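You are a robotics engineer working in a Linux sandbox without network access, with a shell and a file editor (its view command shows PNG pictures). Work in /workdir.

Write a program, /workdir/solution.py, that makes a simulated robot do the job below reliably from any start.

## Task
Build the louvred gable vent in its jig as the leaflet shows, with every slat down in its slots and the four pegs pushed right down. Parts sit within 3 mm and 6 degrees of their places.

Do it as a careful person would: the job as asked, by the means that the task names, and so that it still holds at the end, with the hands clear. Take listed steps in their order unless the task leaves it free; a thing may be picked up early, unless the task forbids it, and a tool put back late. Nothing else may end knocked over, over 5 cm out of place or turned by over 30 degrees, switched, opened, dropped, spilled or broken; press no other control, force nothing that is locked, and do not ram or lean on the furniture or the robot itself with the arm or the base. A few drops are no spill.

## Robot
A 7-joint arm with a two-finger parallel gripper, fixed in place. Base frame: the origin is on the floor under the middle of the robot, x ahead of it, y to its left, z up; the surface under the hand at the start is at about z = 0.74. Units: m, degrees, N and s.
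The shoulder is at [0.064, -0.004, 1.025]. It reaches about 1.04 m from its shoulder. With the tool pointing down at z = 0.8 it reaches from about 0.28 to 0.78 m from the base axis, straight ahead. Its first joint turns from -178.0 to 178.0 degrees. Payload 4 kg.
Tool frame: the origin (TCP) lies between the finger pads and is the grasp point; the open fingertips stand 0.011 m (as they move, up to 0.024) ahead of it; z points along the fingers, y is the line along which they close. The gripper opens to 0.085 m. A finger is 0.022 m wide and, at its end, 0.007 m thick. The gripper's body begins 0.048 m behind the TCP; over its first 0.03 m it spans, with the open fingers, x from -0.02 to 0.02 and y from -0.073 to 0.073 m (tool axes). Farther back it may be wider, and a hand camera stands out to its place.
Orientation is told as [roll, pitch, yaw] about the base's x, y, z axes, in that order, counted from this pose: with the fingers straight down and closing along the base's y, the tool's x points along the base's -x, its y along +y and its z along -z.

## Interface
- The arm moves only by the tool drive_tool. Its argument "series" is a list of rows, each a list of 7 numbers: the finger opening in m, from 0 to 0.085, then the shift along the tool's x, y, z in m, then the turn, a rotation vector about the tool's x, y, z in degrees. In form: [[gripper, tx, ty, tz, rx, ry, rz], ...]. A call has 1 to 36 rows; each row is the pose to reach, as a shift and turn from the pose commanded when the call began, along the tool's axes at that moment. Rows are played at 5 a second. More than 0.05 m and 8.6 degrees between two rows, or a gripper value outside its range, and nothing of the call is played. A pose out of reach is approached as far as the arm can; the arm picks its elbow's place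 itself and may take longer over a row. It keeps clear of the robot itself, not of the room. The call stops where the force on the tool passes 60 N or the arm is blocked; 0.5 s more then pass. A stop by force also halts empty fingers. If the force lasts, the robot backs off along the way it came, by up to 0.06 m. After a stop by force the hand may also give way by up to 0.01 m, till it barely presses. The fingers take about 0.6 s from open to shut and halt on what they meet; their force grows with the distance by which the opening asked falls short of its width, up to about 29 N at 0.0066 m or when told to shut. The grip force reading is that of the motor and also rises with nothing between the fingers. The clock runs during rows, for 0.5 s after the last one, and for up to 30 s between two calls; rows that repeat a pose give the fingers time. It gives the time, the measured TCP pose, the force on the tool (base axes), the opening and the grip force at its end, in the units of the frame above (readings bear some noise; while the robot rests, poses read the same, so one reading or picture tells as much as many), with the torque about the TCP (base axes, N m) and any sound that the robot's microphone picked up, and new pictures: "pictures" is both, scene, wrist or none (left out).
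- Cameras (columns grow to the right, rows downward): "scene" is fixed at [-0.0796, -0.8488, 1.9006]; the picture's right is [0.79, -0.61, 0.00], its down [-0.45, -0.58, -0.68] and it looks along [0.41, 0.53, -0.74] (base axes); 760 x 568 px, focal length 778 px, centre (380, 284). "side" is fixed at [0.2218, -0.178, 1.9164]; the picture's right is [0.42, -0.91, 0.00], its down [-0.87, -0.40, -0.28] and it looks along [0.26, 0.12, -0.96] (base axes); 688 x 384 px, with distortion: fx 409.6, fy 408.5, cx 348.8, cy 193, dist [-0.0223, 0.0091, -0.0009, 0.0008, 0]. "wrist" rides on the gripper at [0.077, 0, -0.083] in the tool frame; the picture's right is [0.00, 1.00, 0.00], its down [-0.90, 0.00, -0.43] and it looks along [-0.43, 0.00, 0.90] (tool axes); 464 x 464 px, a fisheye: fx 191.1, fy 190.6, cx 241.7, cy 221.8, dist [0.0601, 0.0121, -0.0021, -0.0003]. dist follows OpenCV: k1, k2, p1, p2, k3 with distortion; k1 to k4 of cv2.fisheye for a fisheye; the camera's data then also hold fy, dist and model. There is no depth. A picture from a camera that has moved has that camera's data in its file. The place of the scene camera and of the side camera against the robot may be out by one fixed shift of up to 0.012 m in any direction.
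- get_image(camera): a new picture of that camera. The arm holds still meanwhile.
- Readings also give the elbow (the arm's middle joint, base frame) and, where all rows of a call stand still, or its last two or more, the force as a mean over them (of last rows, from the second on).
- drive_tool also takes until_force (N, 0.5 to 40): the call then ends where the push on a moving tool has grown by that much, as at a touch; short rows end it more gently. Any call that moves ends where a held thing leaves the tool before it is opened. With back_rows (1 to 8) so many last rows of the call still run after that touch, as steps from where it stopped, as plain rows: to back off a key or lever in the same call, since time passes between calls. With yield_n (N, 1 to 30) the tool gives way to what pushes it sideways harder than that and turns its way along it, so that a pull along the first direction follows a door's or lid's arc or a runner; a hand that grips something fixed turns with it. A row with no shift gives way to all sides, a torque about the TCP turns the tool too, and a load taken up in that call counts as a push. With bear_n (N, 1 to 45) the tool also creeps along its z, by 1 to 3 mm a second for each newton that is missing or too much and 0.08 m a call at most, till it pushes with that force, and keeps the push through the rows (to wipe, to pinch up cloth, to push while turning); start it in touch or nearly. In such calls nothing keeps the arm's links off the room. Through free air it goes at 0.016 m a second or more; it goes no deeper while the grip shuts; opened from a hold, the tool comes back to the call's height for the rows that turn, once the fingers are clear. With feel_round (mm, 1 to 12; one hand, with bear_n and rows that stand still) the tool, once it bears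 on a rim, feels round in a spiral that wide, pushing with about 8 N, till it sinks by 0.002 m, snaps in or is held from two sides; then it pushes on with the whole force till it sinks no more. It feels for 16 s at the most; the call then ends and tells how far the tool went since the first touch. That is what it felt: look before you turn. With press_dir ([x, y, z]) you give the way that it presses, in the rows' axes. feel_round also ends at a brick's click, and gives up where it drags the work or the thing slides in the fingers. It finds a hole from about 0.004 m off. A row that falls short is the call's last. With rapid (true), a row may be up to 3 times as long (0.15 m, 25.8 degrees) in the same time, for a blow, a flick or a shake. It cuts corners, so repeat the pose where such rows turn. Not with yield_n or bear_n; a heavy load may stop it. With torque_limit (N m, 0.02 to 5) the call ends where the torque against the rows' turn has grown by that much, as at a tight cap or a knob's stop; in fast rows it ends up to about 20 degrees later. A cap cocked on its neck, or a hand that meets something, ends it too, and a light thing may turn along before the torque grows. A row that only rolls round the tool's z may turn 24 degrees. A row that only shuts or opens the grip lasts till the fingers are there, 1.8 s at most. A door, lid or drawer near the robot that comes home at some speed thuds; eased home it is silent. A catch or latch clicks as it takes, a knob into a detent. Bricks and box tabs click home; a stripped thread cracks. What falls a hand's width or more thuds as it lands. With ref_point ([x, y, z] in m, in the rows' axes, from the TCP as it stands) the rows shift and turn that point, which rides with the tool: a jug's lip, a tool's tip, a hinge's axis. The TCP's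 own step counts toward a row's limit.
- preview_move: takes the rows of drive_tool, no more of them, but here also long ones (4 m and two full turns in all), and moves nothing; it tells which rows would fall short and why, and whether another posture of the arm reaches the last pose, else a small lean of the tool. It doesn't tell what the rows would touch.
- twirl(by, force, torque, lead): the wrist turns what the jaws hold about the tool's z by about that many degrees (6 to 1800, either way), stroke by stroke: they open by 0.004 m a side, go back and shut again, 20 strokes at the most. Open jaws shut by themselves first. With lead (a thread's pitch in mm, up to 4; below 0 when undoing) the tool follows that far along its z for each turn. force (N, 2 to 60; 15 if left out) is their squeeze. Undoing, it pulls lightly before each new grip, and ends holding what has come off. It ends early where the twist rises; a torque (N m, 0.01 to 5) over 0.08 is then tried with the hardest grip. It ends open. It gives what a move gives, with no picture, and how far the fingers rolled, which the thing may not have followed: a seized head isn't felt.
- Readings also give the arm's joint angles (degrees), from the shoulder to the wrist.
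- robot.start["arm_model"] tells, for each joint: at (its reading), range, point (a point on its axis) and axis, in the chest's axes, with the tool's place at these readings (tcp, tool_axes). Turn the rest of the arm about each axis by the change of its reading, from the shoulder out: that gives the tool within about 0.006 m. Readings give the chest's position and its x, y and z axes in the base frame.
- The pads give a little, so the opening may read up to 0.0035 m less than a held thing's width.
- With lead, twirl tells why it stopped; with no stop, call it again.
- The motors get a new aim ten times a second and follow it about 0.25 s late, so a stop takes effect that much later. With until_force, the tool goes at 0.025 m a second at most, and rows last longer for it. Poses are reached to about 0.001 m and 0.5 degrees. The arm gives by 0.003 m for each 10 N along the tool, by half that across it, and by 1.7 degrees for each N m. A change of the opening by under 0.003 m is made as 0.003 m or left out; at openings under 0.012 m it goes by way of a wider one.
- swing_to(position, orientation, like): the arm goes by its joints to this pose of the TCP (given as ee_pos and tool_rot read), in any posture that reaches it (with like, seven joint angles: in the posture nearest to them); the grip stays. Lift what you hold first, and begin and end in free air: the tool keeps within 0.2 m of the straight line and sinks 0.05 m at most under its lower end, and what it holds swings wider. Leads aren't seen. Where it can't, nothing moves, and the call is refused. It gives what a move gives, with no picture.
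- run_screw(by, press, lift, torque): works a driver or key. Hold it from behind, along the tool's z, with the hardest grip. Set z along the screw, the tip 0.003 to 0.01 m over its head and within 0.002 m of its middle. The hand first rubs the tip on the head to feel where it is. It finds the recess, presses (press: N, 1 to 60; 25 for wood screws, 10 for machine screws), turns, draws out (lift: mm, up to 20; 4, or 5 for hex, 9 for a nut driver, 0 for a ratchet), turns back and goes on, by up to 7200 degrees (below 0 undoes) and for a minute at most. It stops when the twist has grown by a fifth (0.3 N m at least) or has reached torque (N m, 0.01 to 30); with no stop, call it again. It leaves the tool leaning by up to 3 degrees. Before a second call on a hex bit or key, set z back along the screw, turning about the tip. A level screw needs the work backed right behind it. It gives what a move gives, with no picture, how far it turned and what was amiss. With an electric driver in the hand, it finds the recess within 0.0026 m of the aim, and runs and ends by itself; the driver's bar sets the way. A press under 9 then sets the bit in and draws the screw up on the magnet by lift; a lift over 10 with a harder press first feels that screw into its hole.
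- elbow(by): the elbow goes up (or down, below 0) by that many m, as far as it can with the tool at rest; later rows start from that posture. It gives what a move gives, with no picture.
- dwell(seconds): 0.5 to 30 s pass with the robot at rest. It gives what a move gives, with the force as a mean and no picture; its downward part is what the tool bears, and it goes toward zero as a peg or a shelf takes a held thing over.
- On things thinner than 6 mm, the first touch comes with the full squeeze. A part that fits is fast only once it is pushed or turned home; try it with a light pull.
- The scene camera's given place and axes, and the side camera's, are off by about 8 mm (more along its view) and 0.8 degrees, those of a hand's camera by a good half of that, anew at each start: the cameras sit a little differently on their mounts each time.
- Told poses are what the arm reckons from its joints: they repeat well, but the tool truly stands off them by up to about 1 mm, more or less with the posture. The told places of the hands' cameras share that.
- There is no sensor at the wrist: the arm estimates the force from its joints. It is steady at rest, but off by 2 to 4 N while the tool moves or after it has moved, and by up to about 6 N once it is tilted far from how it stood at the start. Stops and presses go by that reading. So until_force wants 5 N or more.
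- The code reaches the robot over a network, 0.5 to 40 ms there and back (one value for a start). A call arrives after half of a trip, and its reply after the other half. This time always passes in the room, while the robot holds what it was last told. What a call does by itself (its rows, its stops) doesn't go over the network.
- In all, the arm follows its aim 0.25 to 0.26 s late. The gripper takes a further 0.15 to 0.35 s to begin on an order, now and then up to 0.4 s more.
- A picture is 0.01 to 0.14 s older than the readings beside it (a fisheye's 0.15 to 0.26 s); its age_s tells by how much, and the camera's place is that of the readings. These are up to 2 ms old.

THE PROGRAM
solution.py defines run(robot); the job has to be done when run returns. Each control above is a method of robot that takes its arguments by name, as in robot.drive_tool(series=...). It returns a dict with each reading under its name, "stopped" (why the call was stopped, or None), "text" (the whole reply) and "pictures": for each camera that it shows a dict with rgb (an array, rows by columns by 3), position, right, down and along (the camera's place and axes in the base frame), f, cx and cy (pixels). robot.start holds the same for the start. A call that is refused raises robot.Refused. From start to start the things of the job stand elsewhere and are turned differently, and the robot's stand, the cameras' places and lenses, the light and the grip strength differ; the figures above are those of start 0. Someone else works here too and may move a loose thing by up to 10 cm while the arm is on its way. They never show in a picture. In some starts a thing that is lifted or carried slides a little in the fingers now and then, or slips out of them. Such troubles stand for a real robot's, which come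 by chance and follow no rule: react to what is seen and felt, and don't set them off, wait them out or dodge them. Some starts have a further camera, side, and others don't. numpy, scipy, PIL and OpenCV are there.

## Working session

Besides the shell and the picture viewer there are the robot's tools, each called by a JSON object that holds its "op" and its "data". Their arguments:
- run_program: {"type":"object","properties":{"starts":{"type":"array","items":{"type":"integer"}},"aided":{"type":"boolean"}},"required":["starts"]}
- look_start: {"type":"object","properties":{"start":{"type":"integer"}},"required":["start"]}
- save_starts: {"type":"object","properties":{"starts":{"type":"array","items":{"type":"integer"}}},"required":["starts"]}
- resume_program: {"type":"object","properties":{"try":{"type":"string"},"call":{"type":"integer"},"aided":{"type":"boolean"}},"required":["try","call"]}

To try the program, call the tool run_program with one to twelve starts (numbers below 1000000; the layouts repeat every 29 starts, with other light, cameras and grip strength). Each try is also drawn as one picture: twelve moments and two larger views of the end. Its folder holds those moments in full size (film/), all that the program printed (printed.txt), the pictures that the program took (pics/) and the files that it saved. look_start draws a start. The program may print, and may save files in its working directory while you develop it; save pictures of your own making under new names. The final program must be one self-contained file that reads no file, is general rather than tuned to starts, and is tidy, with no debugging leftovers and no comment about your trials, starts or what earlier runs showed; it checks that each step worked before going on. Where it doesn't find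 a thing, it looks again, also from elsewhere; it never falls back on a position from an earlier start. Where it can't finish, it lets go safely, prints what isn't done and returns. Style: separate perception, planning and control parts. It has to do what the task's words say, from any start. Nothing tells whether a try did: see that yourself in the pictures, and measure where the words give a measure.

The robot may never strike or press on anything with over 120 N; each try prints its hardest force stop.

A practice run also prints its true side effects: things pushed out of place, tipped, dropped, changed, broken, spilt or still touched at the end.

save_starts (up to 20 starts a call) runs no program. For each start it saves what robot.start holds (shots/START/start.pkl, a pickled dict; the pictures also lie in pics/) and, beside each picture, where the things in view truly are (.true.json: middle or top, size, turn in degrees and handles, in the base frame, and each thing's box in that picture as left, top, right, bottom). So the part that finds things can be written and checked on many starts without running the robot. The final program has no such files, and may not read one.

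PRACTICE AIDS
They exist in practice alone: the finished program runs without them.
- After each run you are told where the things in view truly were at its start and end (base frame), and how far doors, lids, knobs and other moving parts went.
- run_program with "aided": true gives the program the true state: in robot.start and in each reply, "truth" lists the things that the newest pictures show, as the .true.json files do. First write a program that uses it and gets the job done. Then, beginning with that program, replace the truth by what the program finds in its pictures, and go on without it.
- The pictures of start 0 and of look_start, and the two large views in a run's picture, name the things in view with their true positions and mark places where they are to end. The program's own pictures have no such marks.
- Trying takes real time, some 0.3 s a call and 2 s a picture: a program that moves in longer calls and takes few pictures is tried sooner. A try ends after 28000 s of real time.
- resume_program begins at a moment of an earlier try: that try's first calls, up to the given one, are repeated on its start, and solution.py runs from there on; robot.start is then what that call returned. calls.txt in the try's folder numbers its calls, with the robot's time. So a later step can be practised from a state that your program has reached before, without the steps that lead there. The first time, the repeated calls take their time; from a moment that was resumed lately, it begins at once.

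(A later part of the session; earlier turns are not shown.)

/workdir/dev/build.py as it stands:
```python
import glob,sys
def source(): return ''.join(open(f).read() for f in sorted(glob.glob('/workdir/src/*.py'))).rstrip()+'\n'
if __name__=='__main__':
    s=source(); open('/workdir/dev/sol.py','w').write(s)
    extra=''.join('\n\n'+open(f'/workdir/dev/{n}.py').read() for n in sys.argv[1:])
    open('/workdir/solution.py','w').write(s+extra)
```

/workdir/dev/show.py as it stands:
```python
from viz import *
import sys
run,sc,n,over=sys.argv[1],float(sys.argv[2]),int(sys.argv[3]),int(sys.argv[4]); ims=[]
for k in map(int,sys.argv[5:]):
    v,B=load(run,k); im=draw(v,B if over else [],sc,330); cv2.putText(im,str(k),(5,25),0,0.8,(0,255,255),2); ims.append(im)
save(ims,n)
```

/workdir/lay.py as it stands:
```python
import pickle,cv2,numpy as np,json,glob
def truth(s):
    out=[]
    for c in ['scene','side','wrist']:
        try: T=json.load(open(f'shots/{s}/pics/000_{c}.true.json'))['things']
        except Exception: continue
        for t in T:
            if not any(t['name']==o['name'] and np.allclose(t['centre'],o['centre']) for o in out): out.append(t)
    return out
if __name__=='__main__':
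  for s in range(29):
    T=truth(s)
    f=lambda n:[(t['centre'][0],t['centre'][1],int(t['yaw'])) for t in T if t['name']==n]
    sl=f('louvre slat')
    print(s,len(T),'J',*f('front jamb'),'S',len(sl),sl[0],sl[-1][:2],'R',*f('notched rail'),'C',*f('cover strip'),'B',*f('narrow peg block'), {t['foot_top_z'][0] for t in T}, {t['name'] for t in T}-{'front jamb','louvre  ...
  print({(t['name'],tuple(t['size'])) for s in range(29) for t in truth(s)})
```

View /workdir/start0/pics/000_scene.png

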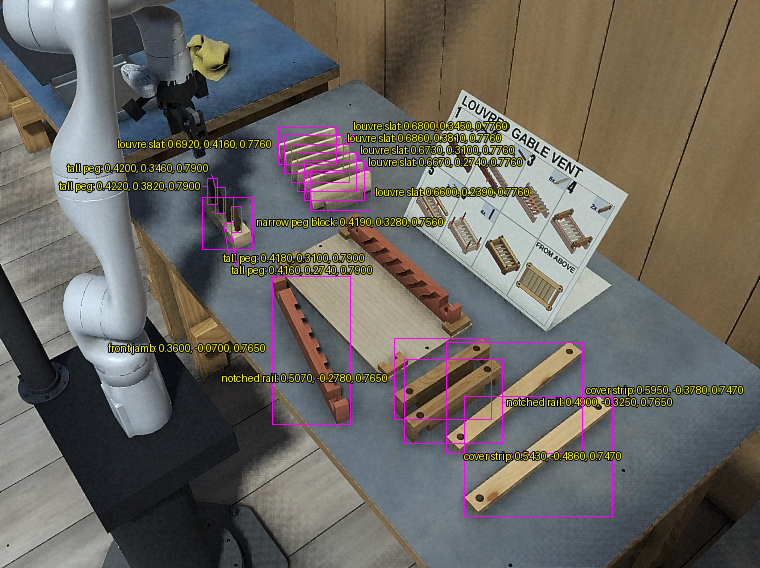

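```bash
cd /workdir; python3 lay.py; cat runs/009_start7/notes.txt | cut -c1-200; ls runs/009_start7 | head -20; cat shots/7/pics/000_scene.true.json | head -c 1500
```

```text
0 16 J (0.36, -0.07, -104) S 6 (0.692, 0.416, -100) (0.66, 0.239) R (0.507, -0.278, 179) (0.49, -0.325, 0) C (0.595, -0.378, -178) (0.543, -0.486, 0) B (0.419, 0.328, -93) {0.74, 0.748} 
1 15 J (0.397, 0.283, 148) S 6 (0.245, 0.626, -28) (0.404, 0.541) R (0.659, 0.194, 45) (0.715, 0.168, -133) C (0.754, 0.088, 52) (0.822, -0.015, 35) B {0.74, 0.748} 
2 16 J (0.224, 0.293, -42) S 6 (0.102, 0.684, -20) (0.27, 0.622) R (0.638, 0.226, 71) (0.444, 0.2, -50) C (0.671, 0.064, 53) (0.815, 0.037, 41) B (0.077, 0.524, -64) {0.74, 0.748} 
3 16 J (0.345, -0.172, 85) S 6 (0.505, 0.31, -88) (0.511, 0.13) R (0.518, -0.375, -3) (0.51, -0.429, -1) C (0.545, -0.519, -174) (0.496, -0.627, -175) B {0.74, 0.748} {'slat block'}
4 16 J (0.413, 0.183, -45) S 6 (0.168, 0.639, -50) (0.283, 0.501) R (0.635, 0.151, 43) (0.781, 0.199, 47) C (0.802, 0.106, 49) (0.831, -0.028, 42) B {0.74, 0.748, 0.752} {'back jamb'}
5 16 J (0.355, 0.232, 133) S 6 (0.176, 0.62, -49) (0.293, 0.484) R (0.603, 0.118, 56) (0.724, 0.142, -130) C (0.75, 0.056, 39) (0.859, 0.06, -134) B (0.128, 0.436, -64) {0.74, 0.748} 
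6 16 J (0.349, -0.077, 103) S 6 (0.593, 0.314, -61) (0.681, 0.157) R (0.523, -0.352, -16) (0.485, -0.435, -4) C (0.501, -0.503, 3) (0.491, -0.634, 19) B {0.74, 0.748, 0.752} {'back jamb'}
7 16 J (0.328, 0.329, -61) S 6 (0.17, 0.786, -56) (0.271, 0.638) R (0.736, 0.022, 48) (0.59, 0.213, -119) C (0.687, 0.161, 37) (0.73, 0.097, 46) B {0.74, 0.748, 0.752} {'back jamb'}
8 16 J (0.319, -0.043, -88) S 6 (0.582, 0.345, -84) (0.6, 0.165) R (0.515, -0.342, -9) (0.731, -0.404, -149) C (0.467, -0.67, 178) (0.484, -0.527, 177) B {0.74, 0.748, 0.752} {'back jamb'}
9 15 J (0.328, 0.22, -51) S 6 (0.142, 0.662, -10) (0.319, 0.632) R (0.558, 0.202, 47) (0.599, 0.136, -131) C (0.785, 0.006, -167) (0.656, 0.084, 44) B {0.74, 0.748} 
10 16 J (0.399, 0.294, -38) S 6 (0.24, 0.71, -43) (0.371, 0.586) R (0.713, 0.249, 43) (0.68, 0.127, 44) C (0.782, 0.127, 49) (0.834, 0.012, -142) B {0.74, 0.748, 0.752} {'back jamb'}
11 16 J (0.355, -0.047, -71) S 6 (0.517, 0.381, -85) (0.534, 0.202) R (0.468, -0.295, 161) (0.479, -0.407, 12) C (0.526, -0.613, -13) (0.498, -0.504, 2) B {0.74, 0.748, 0.752} {'back jamb'}
12 16 J (0.381, 0.17, -36) S 6 (0.231, 0.626, -49) (0.349, 0.49) R (0.699, 0.179, 37) (0.688, 0.088, 45) C (0.793, -0.068, -148) (0.756, 0.064, 50) B {0.74, 0.748, 0.752} {'back jamb'}
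13 16 J (0.378, -0.052, -99) S 6 (0.677, 0.424, -118) (0.593, 0.265) R (0.547, -0.25, -15) (0.502, -0.327, 6) C (0.459, -0.398, -1) (0.482, -0.501, 1) B (0.402, 0.27, -116) {0.74, 0.748} 
14 16 J (0.448, 0.2, -44) S 6 (0.174, 0.764, -66) (0.248, 0.6) R (0.557, 0.27, 17) (0.685, 0.214, 54) C (0.847, 0.2, -134) (0.695, 0.125, 45) B (0.145, 0.517, -64) {0.74, 0.748} 
15 16 J (0.321, -0.27, -83) S 6 (0.508, 0.233, -66) (0.582, 0.069) R (0.524, -0.406, 169) (0.604, -0.486, -9) C (0.508, -0.711, -9) (0.448, -0.567, -2) B {0.74, 0.748} {'slat block'}
16 16 J (0.326, -0.026, 94) S 6 (0.618, 0.452, -94) (0.607, 0.272) R (0.506, -0.222, 8) (0.476, -0.29, 1) C (0.532, -0.352, 0) (0.469, -0.458, 178) B (0.418, 0.324, -89) {0.74, 0.748} 
17 16 J (0.427, 0.273, -38) S 6 (0.251, 0.696, -46) (0.376, 0.567) R (0.679, 0.241, 50) (0.712, 0.184, 42) C (0.734, 0.13, 45) (0.853, 0.055, 42) B (0.193, 0.501, -37) {0.74, 0.748} 
18 16 J (0.385, 0.209, -52) S 6 (0.212, 0.697, -46) (0.336, 0.567) R (0.617, 0.116, 33) (0.696, 0.079, 43) C (0.77, 0.06, 39) (0.829, -0.063, -140) B {0.74, 0.748, 0.752} {'back jamb'}
19 15 J (0.482, 0.201, -50) S 6 (0.248, 0.626, -30) (0.404, 0.537) R (0.771, 0.199, 62) (0.74, 0.05, 46) C (0.814, 0.041, 43) (0.92, -0.038, -113) B {0.74, 0.748} 
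20 16 J (0.356, 0.174, 133) S 6 (0.149, 0.61, -11) (0.325, 0.576) R (0.685, 0.216, 41) (0.744, 0.129, 41) C (0.719, 0.03, 45) (0.885, 0.035, 45) B (0.179, 0.373, -47) {0.74, 0.748} 
21 16 J (0.327, 0.239, -32) S 6 (0.164, 0.617, -19) (0.334, 0.558) R (0.602, 0.093, 40) (0.679, 0.064, 44) C (0.759, 0.052, 44) (0.826, -0.027, 33) B (0.172, 0.441, -45) {0.74, 0.748} 
22 16 J (0.369, -0.039, 95) S 6 (0.686, 0.421, -94) (0.673, 0.241) R (0.401, -0.252, -11) (0.476, -0.337, -4) C (0.506, -0.392, 0) (0.596, -0.551, -4) B (0.506, 0.29, -129) {0.74, 0.748} 
23 16 J (0.225, 0.372, 133) S 6 (0.283, 0.658, -67) (0.352, 0.492) R (0.485, 0.175, -56) (0.733, 0.193, 23) C (0.762, 0.079, 44) (0.823, -0.005, -141) B (0.224, 0.462, -52) {0.74, 0.748} 
24 16 J (0.319, 0.261, -66) S 6 (0.185, 0.661, -23) (0.351, 0.59) R (0.612, 0.151, 25) (0.79, -0.065, 40) C (0.718, 0.101, 44) (0.792, 0.055, 43) B {0.74, 0.748, 0.752} {'back jamb'}
25 16 J (0.307, -0.033, 93) S 6 (0.607, 0.359, -68) (0.674, 0.192) R (0.382, -0.224, -78) (0.491, -0.377, 177) C (0.533, -0.439, -1) (0.522, -0.553, 179) B (0.446, 0.264, -82) {0.74, 0.748} 
26 16 J (0.361, 0.258, -44) S 6 (0.26, 0.684, -54) (0.366, 0.538) R (0.675, 0.166, 38) (0.722, 0.127, 45) C (0.787, 0.094, 45) (0.844, -0.021, 71) B (0.218, 0.492, -55) {0.74, 0.748} 
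27 16 J (0.341, -0.159, -84) S 6 (0.499, 0.333, -57) (0.597, 0.182) R (0.634, -0.34, 18) (0.416, -0.261, 95) C (0.476, -0.421, 0) (0.491, -0.585, -43) B (0.406, 0.124, -95) {0.74, 0.748} 
28 15 J (0.398, 0.21, -33) S 6 (0.251, 0.632, -46) (0.375, 0.501) R (0.56, 0.092, 45) (0.675, 0.11, 61) C (0.699, 0.01, 41) (0.85, -0.012, 31) B {0.74, 0.748} 
{('notched rail', (0.202, 0.024, 0.05)), ('tall peg', (0.012, 0.012, 0.085)), ('back jamb', (0.328, 0.024, 0.05)), ('front jamb', (0.328, 0.024, 0.05)), ('narrow peg block', (0.148, 0.04, 0.032)), ('cover strip', (0.316, 0.032, 0.015)), ('slat block', (0.214, 0.09, 0.026)), ('louvre slat', (0.008, 0.144, 0.056))}
c17 v7 jig [470.2 427.6 740.0 h-45.00 t0.01] [-0.1 76.9 37.1 h0.02 t0.01] 0.854 [ 1.63  3.91 -1.43]
c31 v14 front jamb 0.7962 [327.7 328.4 765.2 h-60.51 t0.00]
c31 v14 slat rack 0.7297 [220.2 711.9 753.0 h-145.64 t0.00]
c31 v14 peg block 0.3889 [176.2 557.1 756.0 h136.72 t0.00]
c31 v14 cover strip 0.9396 [686.5 160.3 747.4 h37.22 t0.00]
c31 v14 rail 0.9473 [589.9 212.1 765.0 h60.79 t0.00]
c31 v14 cover strip 0.8472 [730.1 97.0 747.4 h46.21 t0.00]
c31 v14 rail 0.8855 [735.7 21.7 764.9 h48.44 t0.00]
c31 v14 front jamb cost 0 hold [-6.0 0.0 28.5 h0.00 t165.00] 0.044
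c33 v15   refit 0.9191 [-0.4 0.2 -0.0 h-0.08 t0.00]
c36 v16   refit 0.9355 [0.2 -0.0 -0.0 h0.02 t0.00]
c39 v17   held 0.0241 [-0.2 -0.5 -0.3 | 0.19 -0.38 -0.12] [-0.2 0.3 -0.0 | 0.34 0.05 -0.09] 0.8999
c42 v18   aim [-0.0 0.0 0.0 | -0.05 0.02 0.00] slack [0.0 0.1 0.1 | 0.01 0.05 0.00] 0.894
c44 v19   aim [-0.0 0.0 -0.1 | 0.06 -0.02 0.01] slack [0.1 0.1 -0.0 | 0.01 0.04 0.03] 0.9037
c45 v19   lip [0.4 -0.2 12.3 | -0.25 -0.11 0.19] [ 0.5   0.07 -1.  ]
c46 v19   wig [-0.5 -0.4 8.8 | -0.25 -0.11 0.29] [ 1.2   0.49 -0.9 ]
c47 v19   down [-0.2 -0.3 0.3 | -0.25 -0.11 0.29] [ 1.13 -0.    0.9 ] stopped in row 6: the force on the tool changed by as much as was asked; the commanded pose now lies on the row's line, as far alo
c51 v21   seated [-0.3 -0.6 0.4 | -0.17 -0.11 0.05] 0.8977
c51 v21 slat 1 cost 0.3 hold [0.0 0.0 35.7 h0.00 t180.00] 0.0215
c54 v22   refit 0.8053 [0.1 0.2 -0.0 h-0.03 t0.02]
c57 v23   refit 0.8277 [-0.1 0.1 -0.0 h0.03 t0.01]
c60 v24   held 0.0079 [0.5 0.2 -0.1 | 0.07 0.07 0.40] [-0.2 0.1 0.1 | 0.06 -0.03 0.04] 0
c63 v25   aim [0.3 0.1 -3.1 | 0.07 3.29 0.05] slack [-0.2 0.2 0.3 | -0.04 0.02 0.01] 0
c65 v26   aim [-0.2 0.2 0.9 | 0.12 -1.23 0.12] slack [-0.0 -0.0 0.1 | -0.03 0.04 -0.03] 0
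c66 v26   lip [0.5 -0.2 60.6 | -0.20 -0.21 0.03] [-0.78  0.83  0.73]
c67 v26   wig [-0.5 -0.5 57.3 | -0.30 0.14 0.24] [-0.5   0.97 -0.13]
c68 v26   down [-0.6 -0.1 1.4 | -0.20 -0.07 0.17] [0.07 0.85 1.55] stopped in row 25: the force on the tool changed by as much as was asked; the commanded pose now lies on the row's line, as far along
c72 v28   seated [0.0 0.0 0.0 | 0.00 0.00 0.00] 0
c72 v28 slat 2 cost 0 hold [0.0 0.0 35.7 h0.00 t180.00] 0.0275
c75 v29   refit 0 [0.2 -0.3 0.0 h-0.06 t0.02]
c78 v30   refit 0.7249 [0.0 0.4 0.0 h0.24 t0.04]
c81 v31   held 0.0079 [0.0 -0.2 0.1 | 0.06 -0.42 0.06] [0.2 0.2 -0.1 | 0.14 0.06 0.06] 0
c84 v32   aim [0.4 0.2 -3.0 | 0.10 4.99 0.07] slack [-0.3 0.3 0.3 | 0.03 0.02 -0.00] 0
c86 v33   aim [-0.2 0.1 1.0 | 0.06 -0.24 0.06] slack [-0.3 0.2 0.3 | 0.01 0.03 -0.01] 0
c87 v33   lip [0.2 -0.5 60.1 | -0.18 -0.02 -0.02] [-0.78  0.19  0.09]
c88 v33   wig [0.5 -0.3 57.4 | -0.29 -0.02 -0.29] [0.71 1.28 0.28]
c89 v33   down [0.1 -0.7 0.5 | -0.28 -0.09 0.06] [-3.82  0.72  9.32] None
c93 v35   seated [0.0 -0.0 0.0 | 0.00 0.00 0.00] 0
c93 v35 slat 3 cost 0.5 hold [-2.1 0.0 36.6 h0.00 t175.00] 0.0215
c96 v36   refit 0 [0.0 0.5 0.0 h-0.22 t0.03]
c99 v37   refit 0 [-0.1 -0.0 -0.0 h0.01 t0.16]
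c102 v38   held 0.0079 [-0.1 0.8 0.6 | -0.12 -0.26 -0.19] [-0.0 0.1 -0.2 | 0.07 0.10 -0.00] 0
c105 v39   aim [-0.2 0.1 -2.8 | 0.05 3.32 0.06] slack [-0.3 0.2 0.6 | 0.05 0.02 -0.02] 0
c107 v40   aim [0.0 0.2 1.7 | 0.06 -2.14 0.12] slack [-0.3 -0.0 0.5 | 0.01 -0.01 -0.03] 0
c108 v40   lip [0.2 -0.1 60.3 | -0.19 -0.22 0.18] [-1.13  1.02  0.82]
c109 v40   wig [0.3 0.6 57.4 | 0.00 -0.15 0.40] [-0.99  0.77  0.36]
c110 v40   down [0.6 -0.5 0.8 | -0.10 -0.44 0.26] [-3.55  0.46  8.45] None
c114 v42   seated [0.0 0.0 0.0 | 0.00 0.00 0.00] 0
c114 v42 slat 4 cost 0.7991 hold [-4.1 0.0 37.3 h0.00 t170.00] 0.0215
c117 v43   refit 0 [0.4 0.6 -0.0 h-0.36 t0.05]
c120 v44   refit 0.8385 [-0.2 -0.5 -0.1 h0.38 t0.17]
c123 v45   held 0.0079 [-0.1 0.3 0.4 | -0.30 -0.08 -0.23] [0.1 0.3 -0.1 | 0.18 0.07 0.02] 0
c126 v46   aim [0.2 0.2 0.8 | -0.01 -0.99 0.10] slack [-0.2 0.0 0.7 | 0.05 0.00 -0.00] 0
c128 v47   aim [-0.2 0.1 -0.6 | -0.00 0.74 0.03] slack [-0.0 0.2 0.4 | 0.01 -0.02 -0.03] 0
c129 v47   lip [-0.0 0.8 59.9 | 0.02 -0.07 -0.12] [-1.56  0.27  0.86]
c130 v47   wig [-0.5 0.3 56.8 | 0.05 0.14 -0.19] [-1.27  0.13 -0.27]
c131 v47   down [0.1 -0.2 -0.3 | -0.17 -0.07 -0.16] [-3.61  0.87  9.17] None
c135 v49   seated [0.0 0.0 0.0 | 0.00 0.00 0.00] 0
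c135 v49 slat 5 cost 1.1 hold [-8.1 0.0 38.2 h0.00 t160.00] 0.0215
c138 v50   refit 0 [0.6 0.1 0.0 h-0.26 t0.02]
c141 v51   refit 0 [-0.3 0.3 0.0 h-0.26 t0.11]
c144 v52   held 0.0079 [0.2 -0.0 1.0 | 0.03 0.43 0.17] [-0.2 0.0 0.0 | 0.00 -0.03 0.02] 0.7445
c148 v53   aim [0.3 -0.5 -0.3 | -0.00 -0.69 -0.16] slack [0.0 -0.0 0.7 | -0.02 0.01 0.00] 0.6938
c150 v54   aim [0.8 -0.1 0.6 | -0.07 -1.42 0.02] slack [0.1 -0.3 0.6 | -0.01 0.04 -0.01] 0.7132
c151 v54   lip [-0.5 -0.0 59.2 | -0.06 0.27 0.05] [-1.63  0.29 -0.01]
c152 v54   wig [-0.3 -0.0 56.8 | -0.27 0.14 0.43] [-1.2   0.63 -0.07]
c153 v54   down [0.9 0.1 -0.8 | -0.27 -0.00 0.28] [-0.07  3.46  6.16] None
c157 v56   seated [0.0 0.2 0.0 | -0.02 0.00 -0.13] 0
c157 v56 slat 6 cost 1.182 hold [-10.0 0.0 38.3 h0.00 t155.00] 0.0275
c160 v57   refit 0 [0.1 0.1 -0.0 h0.24 t0.01]
c163 v58   refit 0 [-0.0 0.4 -0.0 h-0.42 t0.03]
c166 v59   held 0.0079 [0.5 -0.2 -1.0 | 0.02 -0.24 -0.05] [-0.0 0.3 -0.0 | 0.06 0.02 0.10] 0
c170 v60   aim [-0.8 -0.0 -1.2 | 0.01 1.44 -0.01] slack [-0.3 0.1 0.3 | -0.03 -0.00 0.03] 0
c172 v61   aim [-0.5 0.0 -0.9 | -0.02 1.02 0.02] slack [-0.2 -0.0 0.5 | -0.01 -0.02 -0.02] 0
c173 v61   lip [0.4 -0.4 59.6 | 0.08 0.11 -0.10] [-0.99  0.44 -0.16]
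c174 v61   wig [-0.3 -0.2 56.4 | 0.05 0.26 0.18] [-2.12 -0.4   0.4 ]
c175 v61   down [0.6 -0.6 0.7 | -0.09 -0.51 0.09] [-5.66  1.25  9.65] None
c179 v63   seated [0.0 0.0 0.0 | 0.00 0.00 0.00] 0
c179 v63 rail 1 cost 1.447 hold [-4.0 0.0 33.9 h0.00 t170.00] 0.044
c182 v64   refit 0.9718 [-0.2 -0.1 -0.1 h-0.11 t0.00]
c185 v65   refit 0.9799 [0.1 -0.1 -0.1 h0.02 t0.00]
c188 v66   held 0.0241 [-0.6 -0.1 0.2 | 0.10 -0.00 -0.31] [0.1 0.2 0.4 | 0.15 0.01 -0.03] 0.938
c191 v67   aim [-0.0 0.1 0.1 | 0.04 -0.17 -0.04] slack [-0.2 0.1 0.2 | -0.01 0.01 -0.03] 0.9391
c193 v68   aim [0.0 0.0 -0.1 | -0.00 -0.06 0.00] slack [0.1 0.1 0.1 | -0.04 0.02 -0.02] 0.9304
c194 v68   lip [-0.4 -0.1 48.2 | -0.17 0.01 0.28] [-2.05 -1.49 -1.7 ]
c195 v68   wig [0.4 -0.4 44.6 | -0.27 0.01 -0.03] [-0.28 -1.98 -1.8 ]
c196 v68   lip [0.1 -0.7 23.2 | -0.27 0.01 -0.03] [-1.13 -1.41 -1.  ]
c197 v68   wig [-0.3 -0.4 19.6 | 0.03 0.11 0.32] [-0.28 -0.71 -1.8 ]
c198 v68   down [0.3 -0.4 -0.8 | 0.03 0.11 0.32] [-4.17 -0.36  7.  ] None
c202 v70   seated [0.8 -0.3 -0.8 | 0.09 0.47 0.26] 0.9552
c202 v70 rail 2 cost 0 hold [-4.0 0.0 33.9 h0.00 t170.00] 0.044
c205 v71   refit 0.972 [-0.1 -0.2 -0.1 h-0.04 t0.00]
c208 v72   refit 0.9819 [0.0 0.0 -0.1 h0.02 t0.00]
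c211 v73   held 0.0241 [1.0 0.2 -0.5 | -0.27 -0.28 0.08] [-0.2 0.2 0.4 | 0.07 0.05 0.09] 0.9452
c214 v74   aim [-0.2 0.0 0.2 | -0.02 0.46 0.05] slack [0.0 0.3 0.1 | -0.02 0.05 0.07] 0.9441
c216 v75   aim [0.2 0.1 -0.3 | 0.04 -0.28 -0.03] slack [0.0 0.1 0.2 | -0.02 0.03 0.08] 0.9422
c217 v75   lip [1.0 0.5 46.8 | 0.21 -0.10 0.21] [-1.2  -0.78 -1.3 ]
c218 v75   wig [0.6 0.9 43.6 | 0.41 0.00 0.24] [ 0.14  0.   -0.8 ]
c219 v75   lip [0.8 -0.2 21.4 | 0.41 0.00 0.14] [-0.21 -0.92 -1.3 ]
c220 v75   wig [0.1 0.1 19.0 | 0.21 0.10 0.31] [ 1.84 -1.69 -1.5 ]
c221 v75   down [1.2 -0.0 -0.9 | 0.21 -0.10 0.21] [-4.1  -2.69  8.2 ] None
c225 v77   seated [0.5 0.2 -0.8 | -0.10 0.19 0.18] 0.9465
c225 v77 cover strip 1 cost 0 hold [-5.9 0.0 19.8 h0.00 t165.00] 0.052
c228 v78   refit 0.9514 [-0.1 -0.2 -0.0 h-0.02 t0.00]
c231 v79   refit 0.9769 [-0.2 -0.1 -0.1 h-0.01 t0.00]
c234 v80   held 0.032 [0.1 -0.0 -0.6 | 0.24 -0.24 0.16] [1.0 0.3 0.3 | 0.03 0.06 0.04] 0.9559
c237 v81   aim [0.4 0.2 -1.6 | 0.17 -0.54 -0.12] slack [-0.0 -0.1 -0.3 | 0.05 0.01 -0.01] 0.9483
c239 v82   aim [0.2 0.0 -0.3 | 0.02 -0.14 0.00] slack [-0.0 0.2 -0.7 | 0.03 -0.01 -0.04] 0.9463
c240 v82   down [0.2 0.5 1.9 | -0.11 -0.36 0.15] [-0.78 -4.17  9.1 ] None
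c244 v84   seated [0.3 -0.7 0.2 | 0.29 0.06 -0.05] 0.9456
c244 v84 cover strip 2 cost 0 hold [-5.9 0.0 19.8 h0.00 t165.00] 0.052
c247 v85   refit 0.9519 [-0.2 -0.4 -0.0 h-0.01 t0.00]
c250 v86   refit 0.9755 [-0.2 -0.0 -0.1 h-0.01 t0.00]
c253 v87   held 0.032 [0.6 0.6 -1.0 | -0.02 -0.42 -0.09] [-0.6 0.3 0.1 | 0.13 0.05 -0.06] 0.9559
c256 v88   aim [-0.0 0.0 -1.5 | 0.06 -0.31 -0.03] slack [-0.4 -0.4 -1.0 | -0.03 0.01 0.03] 0.9512
c258 v89   aim [0.0 -0.2 -0.8 | -0.10 -0.18 0.06] slack [0.4 -0.5 -0.5 | 0.01 -0.00 0.01] 0.9413
c259 v89   down [-0.1 -0.1 2.1 | 0.10 -0.26 -0.03] [ 0.99 -0.57  1.6 ] stopped in row 5: the force on the tool changed by as much as was asked; the commanded pose now lies on the row's line, as far al
c261 v90   aim [0.4 -0.0 -0.3 | -0.05 -0.34 0.02] slack [0.4 -0.3 -0.6 | -0.02 0.02 0.00] 0.9272
c262 v90   down [-0.1 0.4 2.5 | 0.07 -0.18 0.09] [-0.21 -1.48  0.4 ] stopped in row 5: the force on the tool changed by as much as was asked; the commanded pose now lies on the row's line, as far alon
c264 v91   aim [0.1 0.0 0.2 | -0.04 -0.27 0.00] slack [0.4 -0.3 -0.6 | -0.05 0.01 -0.02] 0.9418
c265 v91   down [0.2 0.2 2.0 | 0.15 0.14 0.11] [-0.35  0.07 -0.3 ] stopped in row 5: the force on the tool changed by as much as was asked; the commanded pose now lies on the row's line, as far along 
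c267 v92   aim [0.3 0.2 1.0 | 0.11 -0.42 -0.02] slack [0.4 -0.2 -0.6 | -0.03 -0.01 -0.01] 0.9511
c268 v92   down [-0.4 -0.1 1.2 | -0.08 -0.01 0.31] [-0.49 -0.92 -0.  ] stopped in row 5: the force on the tool changed by as much as was asked; the commanded pose now lies on the row's line, as far al
c272 v94   seated [0.0 0.0 0.5 | -0.07 0.17 0.25] 0.9259
c272 v94 peg 1 cost 0.7542 hold [0.0 0.0 50.2 h0.00 t180.00] 0.032
c275 v95   refit 0 [0.2 -0.1 0.0 h0.00 t0.02]
c278 v96   refit 0.788 [-0.3 -0.1 0.0 h0.00 t0.27]
c281 v97   held 0.0119 [-0.1 -0.5 -0.1 | 0.01 -0.20 -0.27] [0.0 -0.0 -0.0 | 0.04 0.01 0.00] 0.4864
c284 v98   aim [0.3 0.0 -0.1 | 0.20 -1.06 0.00] slack [-0.0 0.3 0.5 | 0.03 -0.02 -0.29] 0.598
c286 v99   aim [-4.1 0.0 3.6 | -0.04 3.80 0.00] slack [0.1 -0.2 0.3 | -0.01 -0.00 0.06] 0.6138
c287 v99   lip [0.2 0.1 63.4 | -0.06 -0.30 -0.00] [-1.27  0.42  0.7 ]
c288 v99   wig [0.0 0.6 60.2 | -0.16 -0.30 -0.00] [ 0.14 -0.57 -0.4 ]
c289 v99   lip [-0.2 0.4 48.5 | -0.16 -0.30 -0.00] [ 0.57 -0.14 -0.1 ]
c290 v99   wig [-0.1 -0.0 45.3 | -0.06 -0.20 -0.01] [-0.49 -0.21 -0.3 ]
c291 v99   lip [0.1 -0.1 22.4 | -0.16 -0.30 -0.00] [0.99 0.71 0.6 ]
c292 v99   wig [-0.6 0.4 20.7 | -0.16 -0.30 -0.00] [-0.21  0.21  0.2 ]
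c293 v99   down [-0.5 0.5 19.2 | -0.16 -0.30 -0.00] [-0.57  0.56 -0.1 ] stopped in row 6: the force on the tool changed by as much as was asked; the commanded pose now lies on the row's line, as far a
c295 v100   aim [-10.1 -0.1 7.4 | -0.01 7.45 0.00] slack [0.4 -0.1 0.1 | -0.02 0.04 0.04] 0.6264
c296 v100   lip [-0.1 -4.0 63.7 | 6.13 -0.45 -0.55] [-0.43 -0.85 -0.1 ]
c297 v100   wig [-0.5 -4.3 60.0 | 6.23 -0.35 -0.56] [ 0.78  0.07 -0.5 ]
c298 v100   lip [-0.5 -2.9 48.2 | 6.23 -0.35 -0.56] [ 0.07  0.21 -0.  ]
c299 v100   wig [0.1 -2.6 45.2 | 6.23 -0.35 -0.56] [ 0.35  0.35 -0.  ]
c300 v100   lip [-0.5 -0.7 30.9 | 6.53 -0.45 -0.55] [-0.15 -1.7   7.4 ]
c301 v100   wig [-0.3 0.8 29.0 | 6.43 -0.45 -0.55] [ 1.34 -0.64  8.4 ]
c301 v100   down [-0.3 0.8 29.0 | 6.43 -0.45 -0.55] [ 1.34 -0.64  8.4 ] None
c303 v101   aim [5.6 0.2 0.1 | 0.05 -9.74 -0.01] slack [0.6 0.0 -0.3 | 0.02 -0.00 -0.01] 0.5965
c304 v101   lip [-0.5 -0.1 63.4 | -0.15 0.27 0.15] [ 1.13 -0.99  0.2 ]
c305 v101   wig [0.1 -0.1 59.3 | -0.15 0.27 0.15] [ 1.06 -0.21 -1.3 ]
c306 v101   lip [-0.1 1.0 55.2 | 0.15 0.17 0.15] [ 1.34 -0.35  8.2 ]
c307 v101   wig [-0.3 1.6 54.2 | 0.45 0.07 0.15] [ 0.    0.99 10.3 ]
c307 v101   down [-0.3 1.6 54.2 | 0.45 0.07 0.15] [ 0.    0.99 10.3 ] None
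c309 v102   aim [-2.6 0.0 -0.9 | -0.03 4.44 -0.00] slack [0.2 -0.2 0.2 | 0.03 0.01 -0.03] 0.6612
c310 v102   lip [-0.3 -0.6 67.1 | 1.70 -0.15 -0.07] [0.5  0.49 0.4 ]
c311 v102   wig [-0.7 -1.3 63.8 | 1.60 -0.05 -0.07] [-0.07 -0.35 -0.5 ]
c311 v102   down [-0.7 -1.3 63.8 | 1.60 -0.05 -0.07] [-0.07 -0.35 -0.5 ] None
c313 v103   aim [4.1 0.1 -0.7 | 0.04 -6.10 0.00] slack [0.1 0.1 -0.1 | 0.00 0.03 0.02] 0.6402
c314 v103   lip [0.0 -0.5 63.4 | -0.27 -0.04 0.06] [ 0.42 -0.42  0.1 ]
c315 v103   wig [0.3 0.6 60.3 | -0.27 -0.04 0.06] [ 1.06 -0.92  0.7 ]
c316 v103   lip [0.8 1.1 55.9 | 0.03 -0.14 0.05] [ 0.07 -1.63  8.7 ]
c317 v103   wig [0.4 2.5 55.3 | 0.43 -0.14 0.05] [-0.78 -0.35 11.2 ]
c317 v103   down [0.4 2.5 55.3 | 0.43 -0.14 0.05] [-0.78 -0.35 11.2 ] None
c317 v103 Traceback (most recent call last):
  File "solution.py", line 1329, in run
    try: b.build()
         ~~~~~~~^^
  File "solution.py", line 1296, in build
    self.put(seat, self.take(seat))
    ~~~~~~~~^^^^^^^^^^^^^^^^^^^^^^^
  File "solution.py", line 1282, in put
    raise Trouble("jammed")
<run_path>.Trouble: jammed

c317 v103 end 715.9 34.73
calls.txt
film.png
notes.txt
printed.txt
solution.py
trace.txt
view000.pkl
view001.pkl
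view002.pkl
view003.pkl
view004.pkl
view005.pkl
view006.pkl
view007.pkl
view008.pkl
view009.pkl
view010.pkl
view011.pkl
view012.pkl
view013.pkl
{"time_s": 0.0, "things": [{"name": "front jamb", "centre": [0.328, 0.329, 0.765], "size": [0.328, 0.024, 0.05], "yaw": -61.0, "tilt": 0, "foot_top_z": [0.74, 0.79], "box": [355, 298, 508, 402]}, {"name": "louvre slat", "centre": [0.17, 0.786, 0.776], "size": [0.008, 0.144, 0.056], "yaw": -56.0, "tilt": 0, "foot_top_z": [0.748, 0.804], "box": [143, 400, 196, 477]}, {"name": "louvre slat", "centre": [0.19, 0.757, 0.776], "size": [0.008, 0.144, 0.056], "yaw": -56.0, "tilt": 0, "foot_top_z": [0.748, 0.804], "box": [162, 389, 215, 464]}, {"name": "louvre slat", "centre": [0.21, 0.727, 0.776], "size": [0.008, 0.144, 0.056], "yaw": -56.0, "tilt": 0, "foot_top_z": [0.748, 0.804], "box": [181, 378, 234, 452]}, {"name": "louvre slat", "centre": [0.231, 0.697, 0.776], "size": [0.008, 0.144, 0.056], "yaw": -56.0, "tilt": 0, "foot_top_z": [0.748, 0.804], "box": [200, 367, 253, 440]}, {"name": "louvre slat", "centre": [0.251, 0.667, 0.776], "size": [0.008, 0.144, 0.056], "yaw": -56.0, "tilt": 0, "foot_top_z": [0.748, 0.804], "box": [218, 357, 271, 428]}, {"name": "louvre slat", "centre": [0.271, 0.638, 0.776], "size": [0.008, 0.144, 0.056], "yaw": -56.0, "tilt": 0, "foot_top_z": [0.748, 0.804], "box": [236, 347, 288, 417]}, {"name": "notched rail", "centre": [0.736, 0.022, 0.765], "size": [0.202, 0.024, 0.05], "yaw": 48.0, "tilt": 0, "foot_top_z": [0.74, 0.79], "box": [501, 170, 591, 226]}, {"name": "notched rail", "centre": [0.59, 0.213, 0.765], "size": [0.202, 0.024, 0.05], "yaw": -119.
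```

```bash
cd /workdir/dev; python3 build.py x_dev; python3 show.py 009_start7 1.4 3 0 22 24 26 53 97 99
```

```text
(no output)
```

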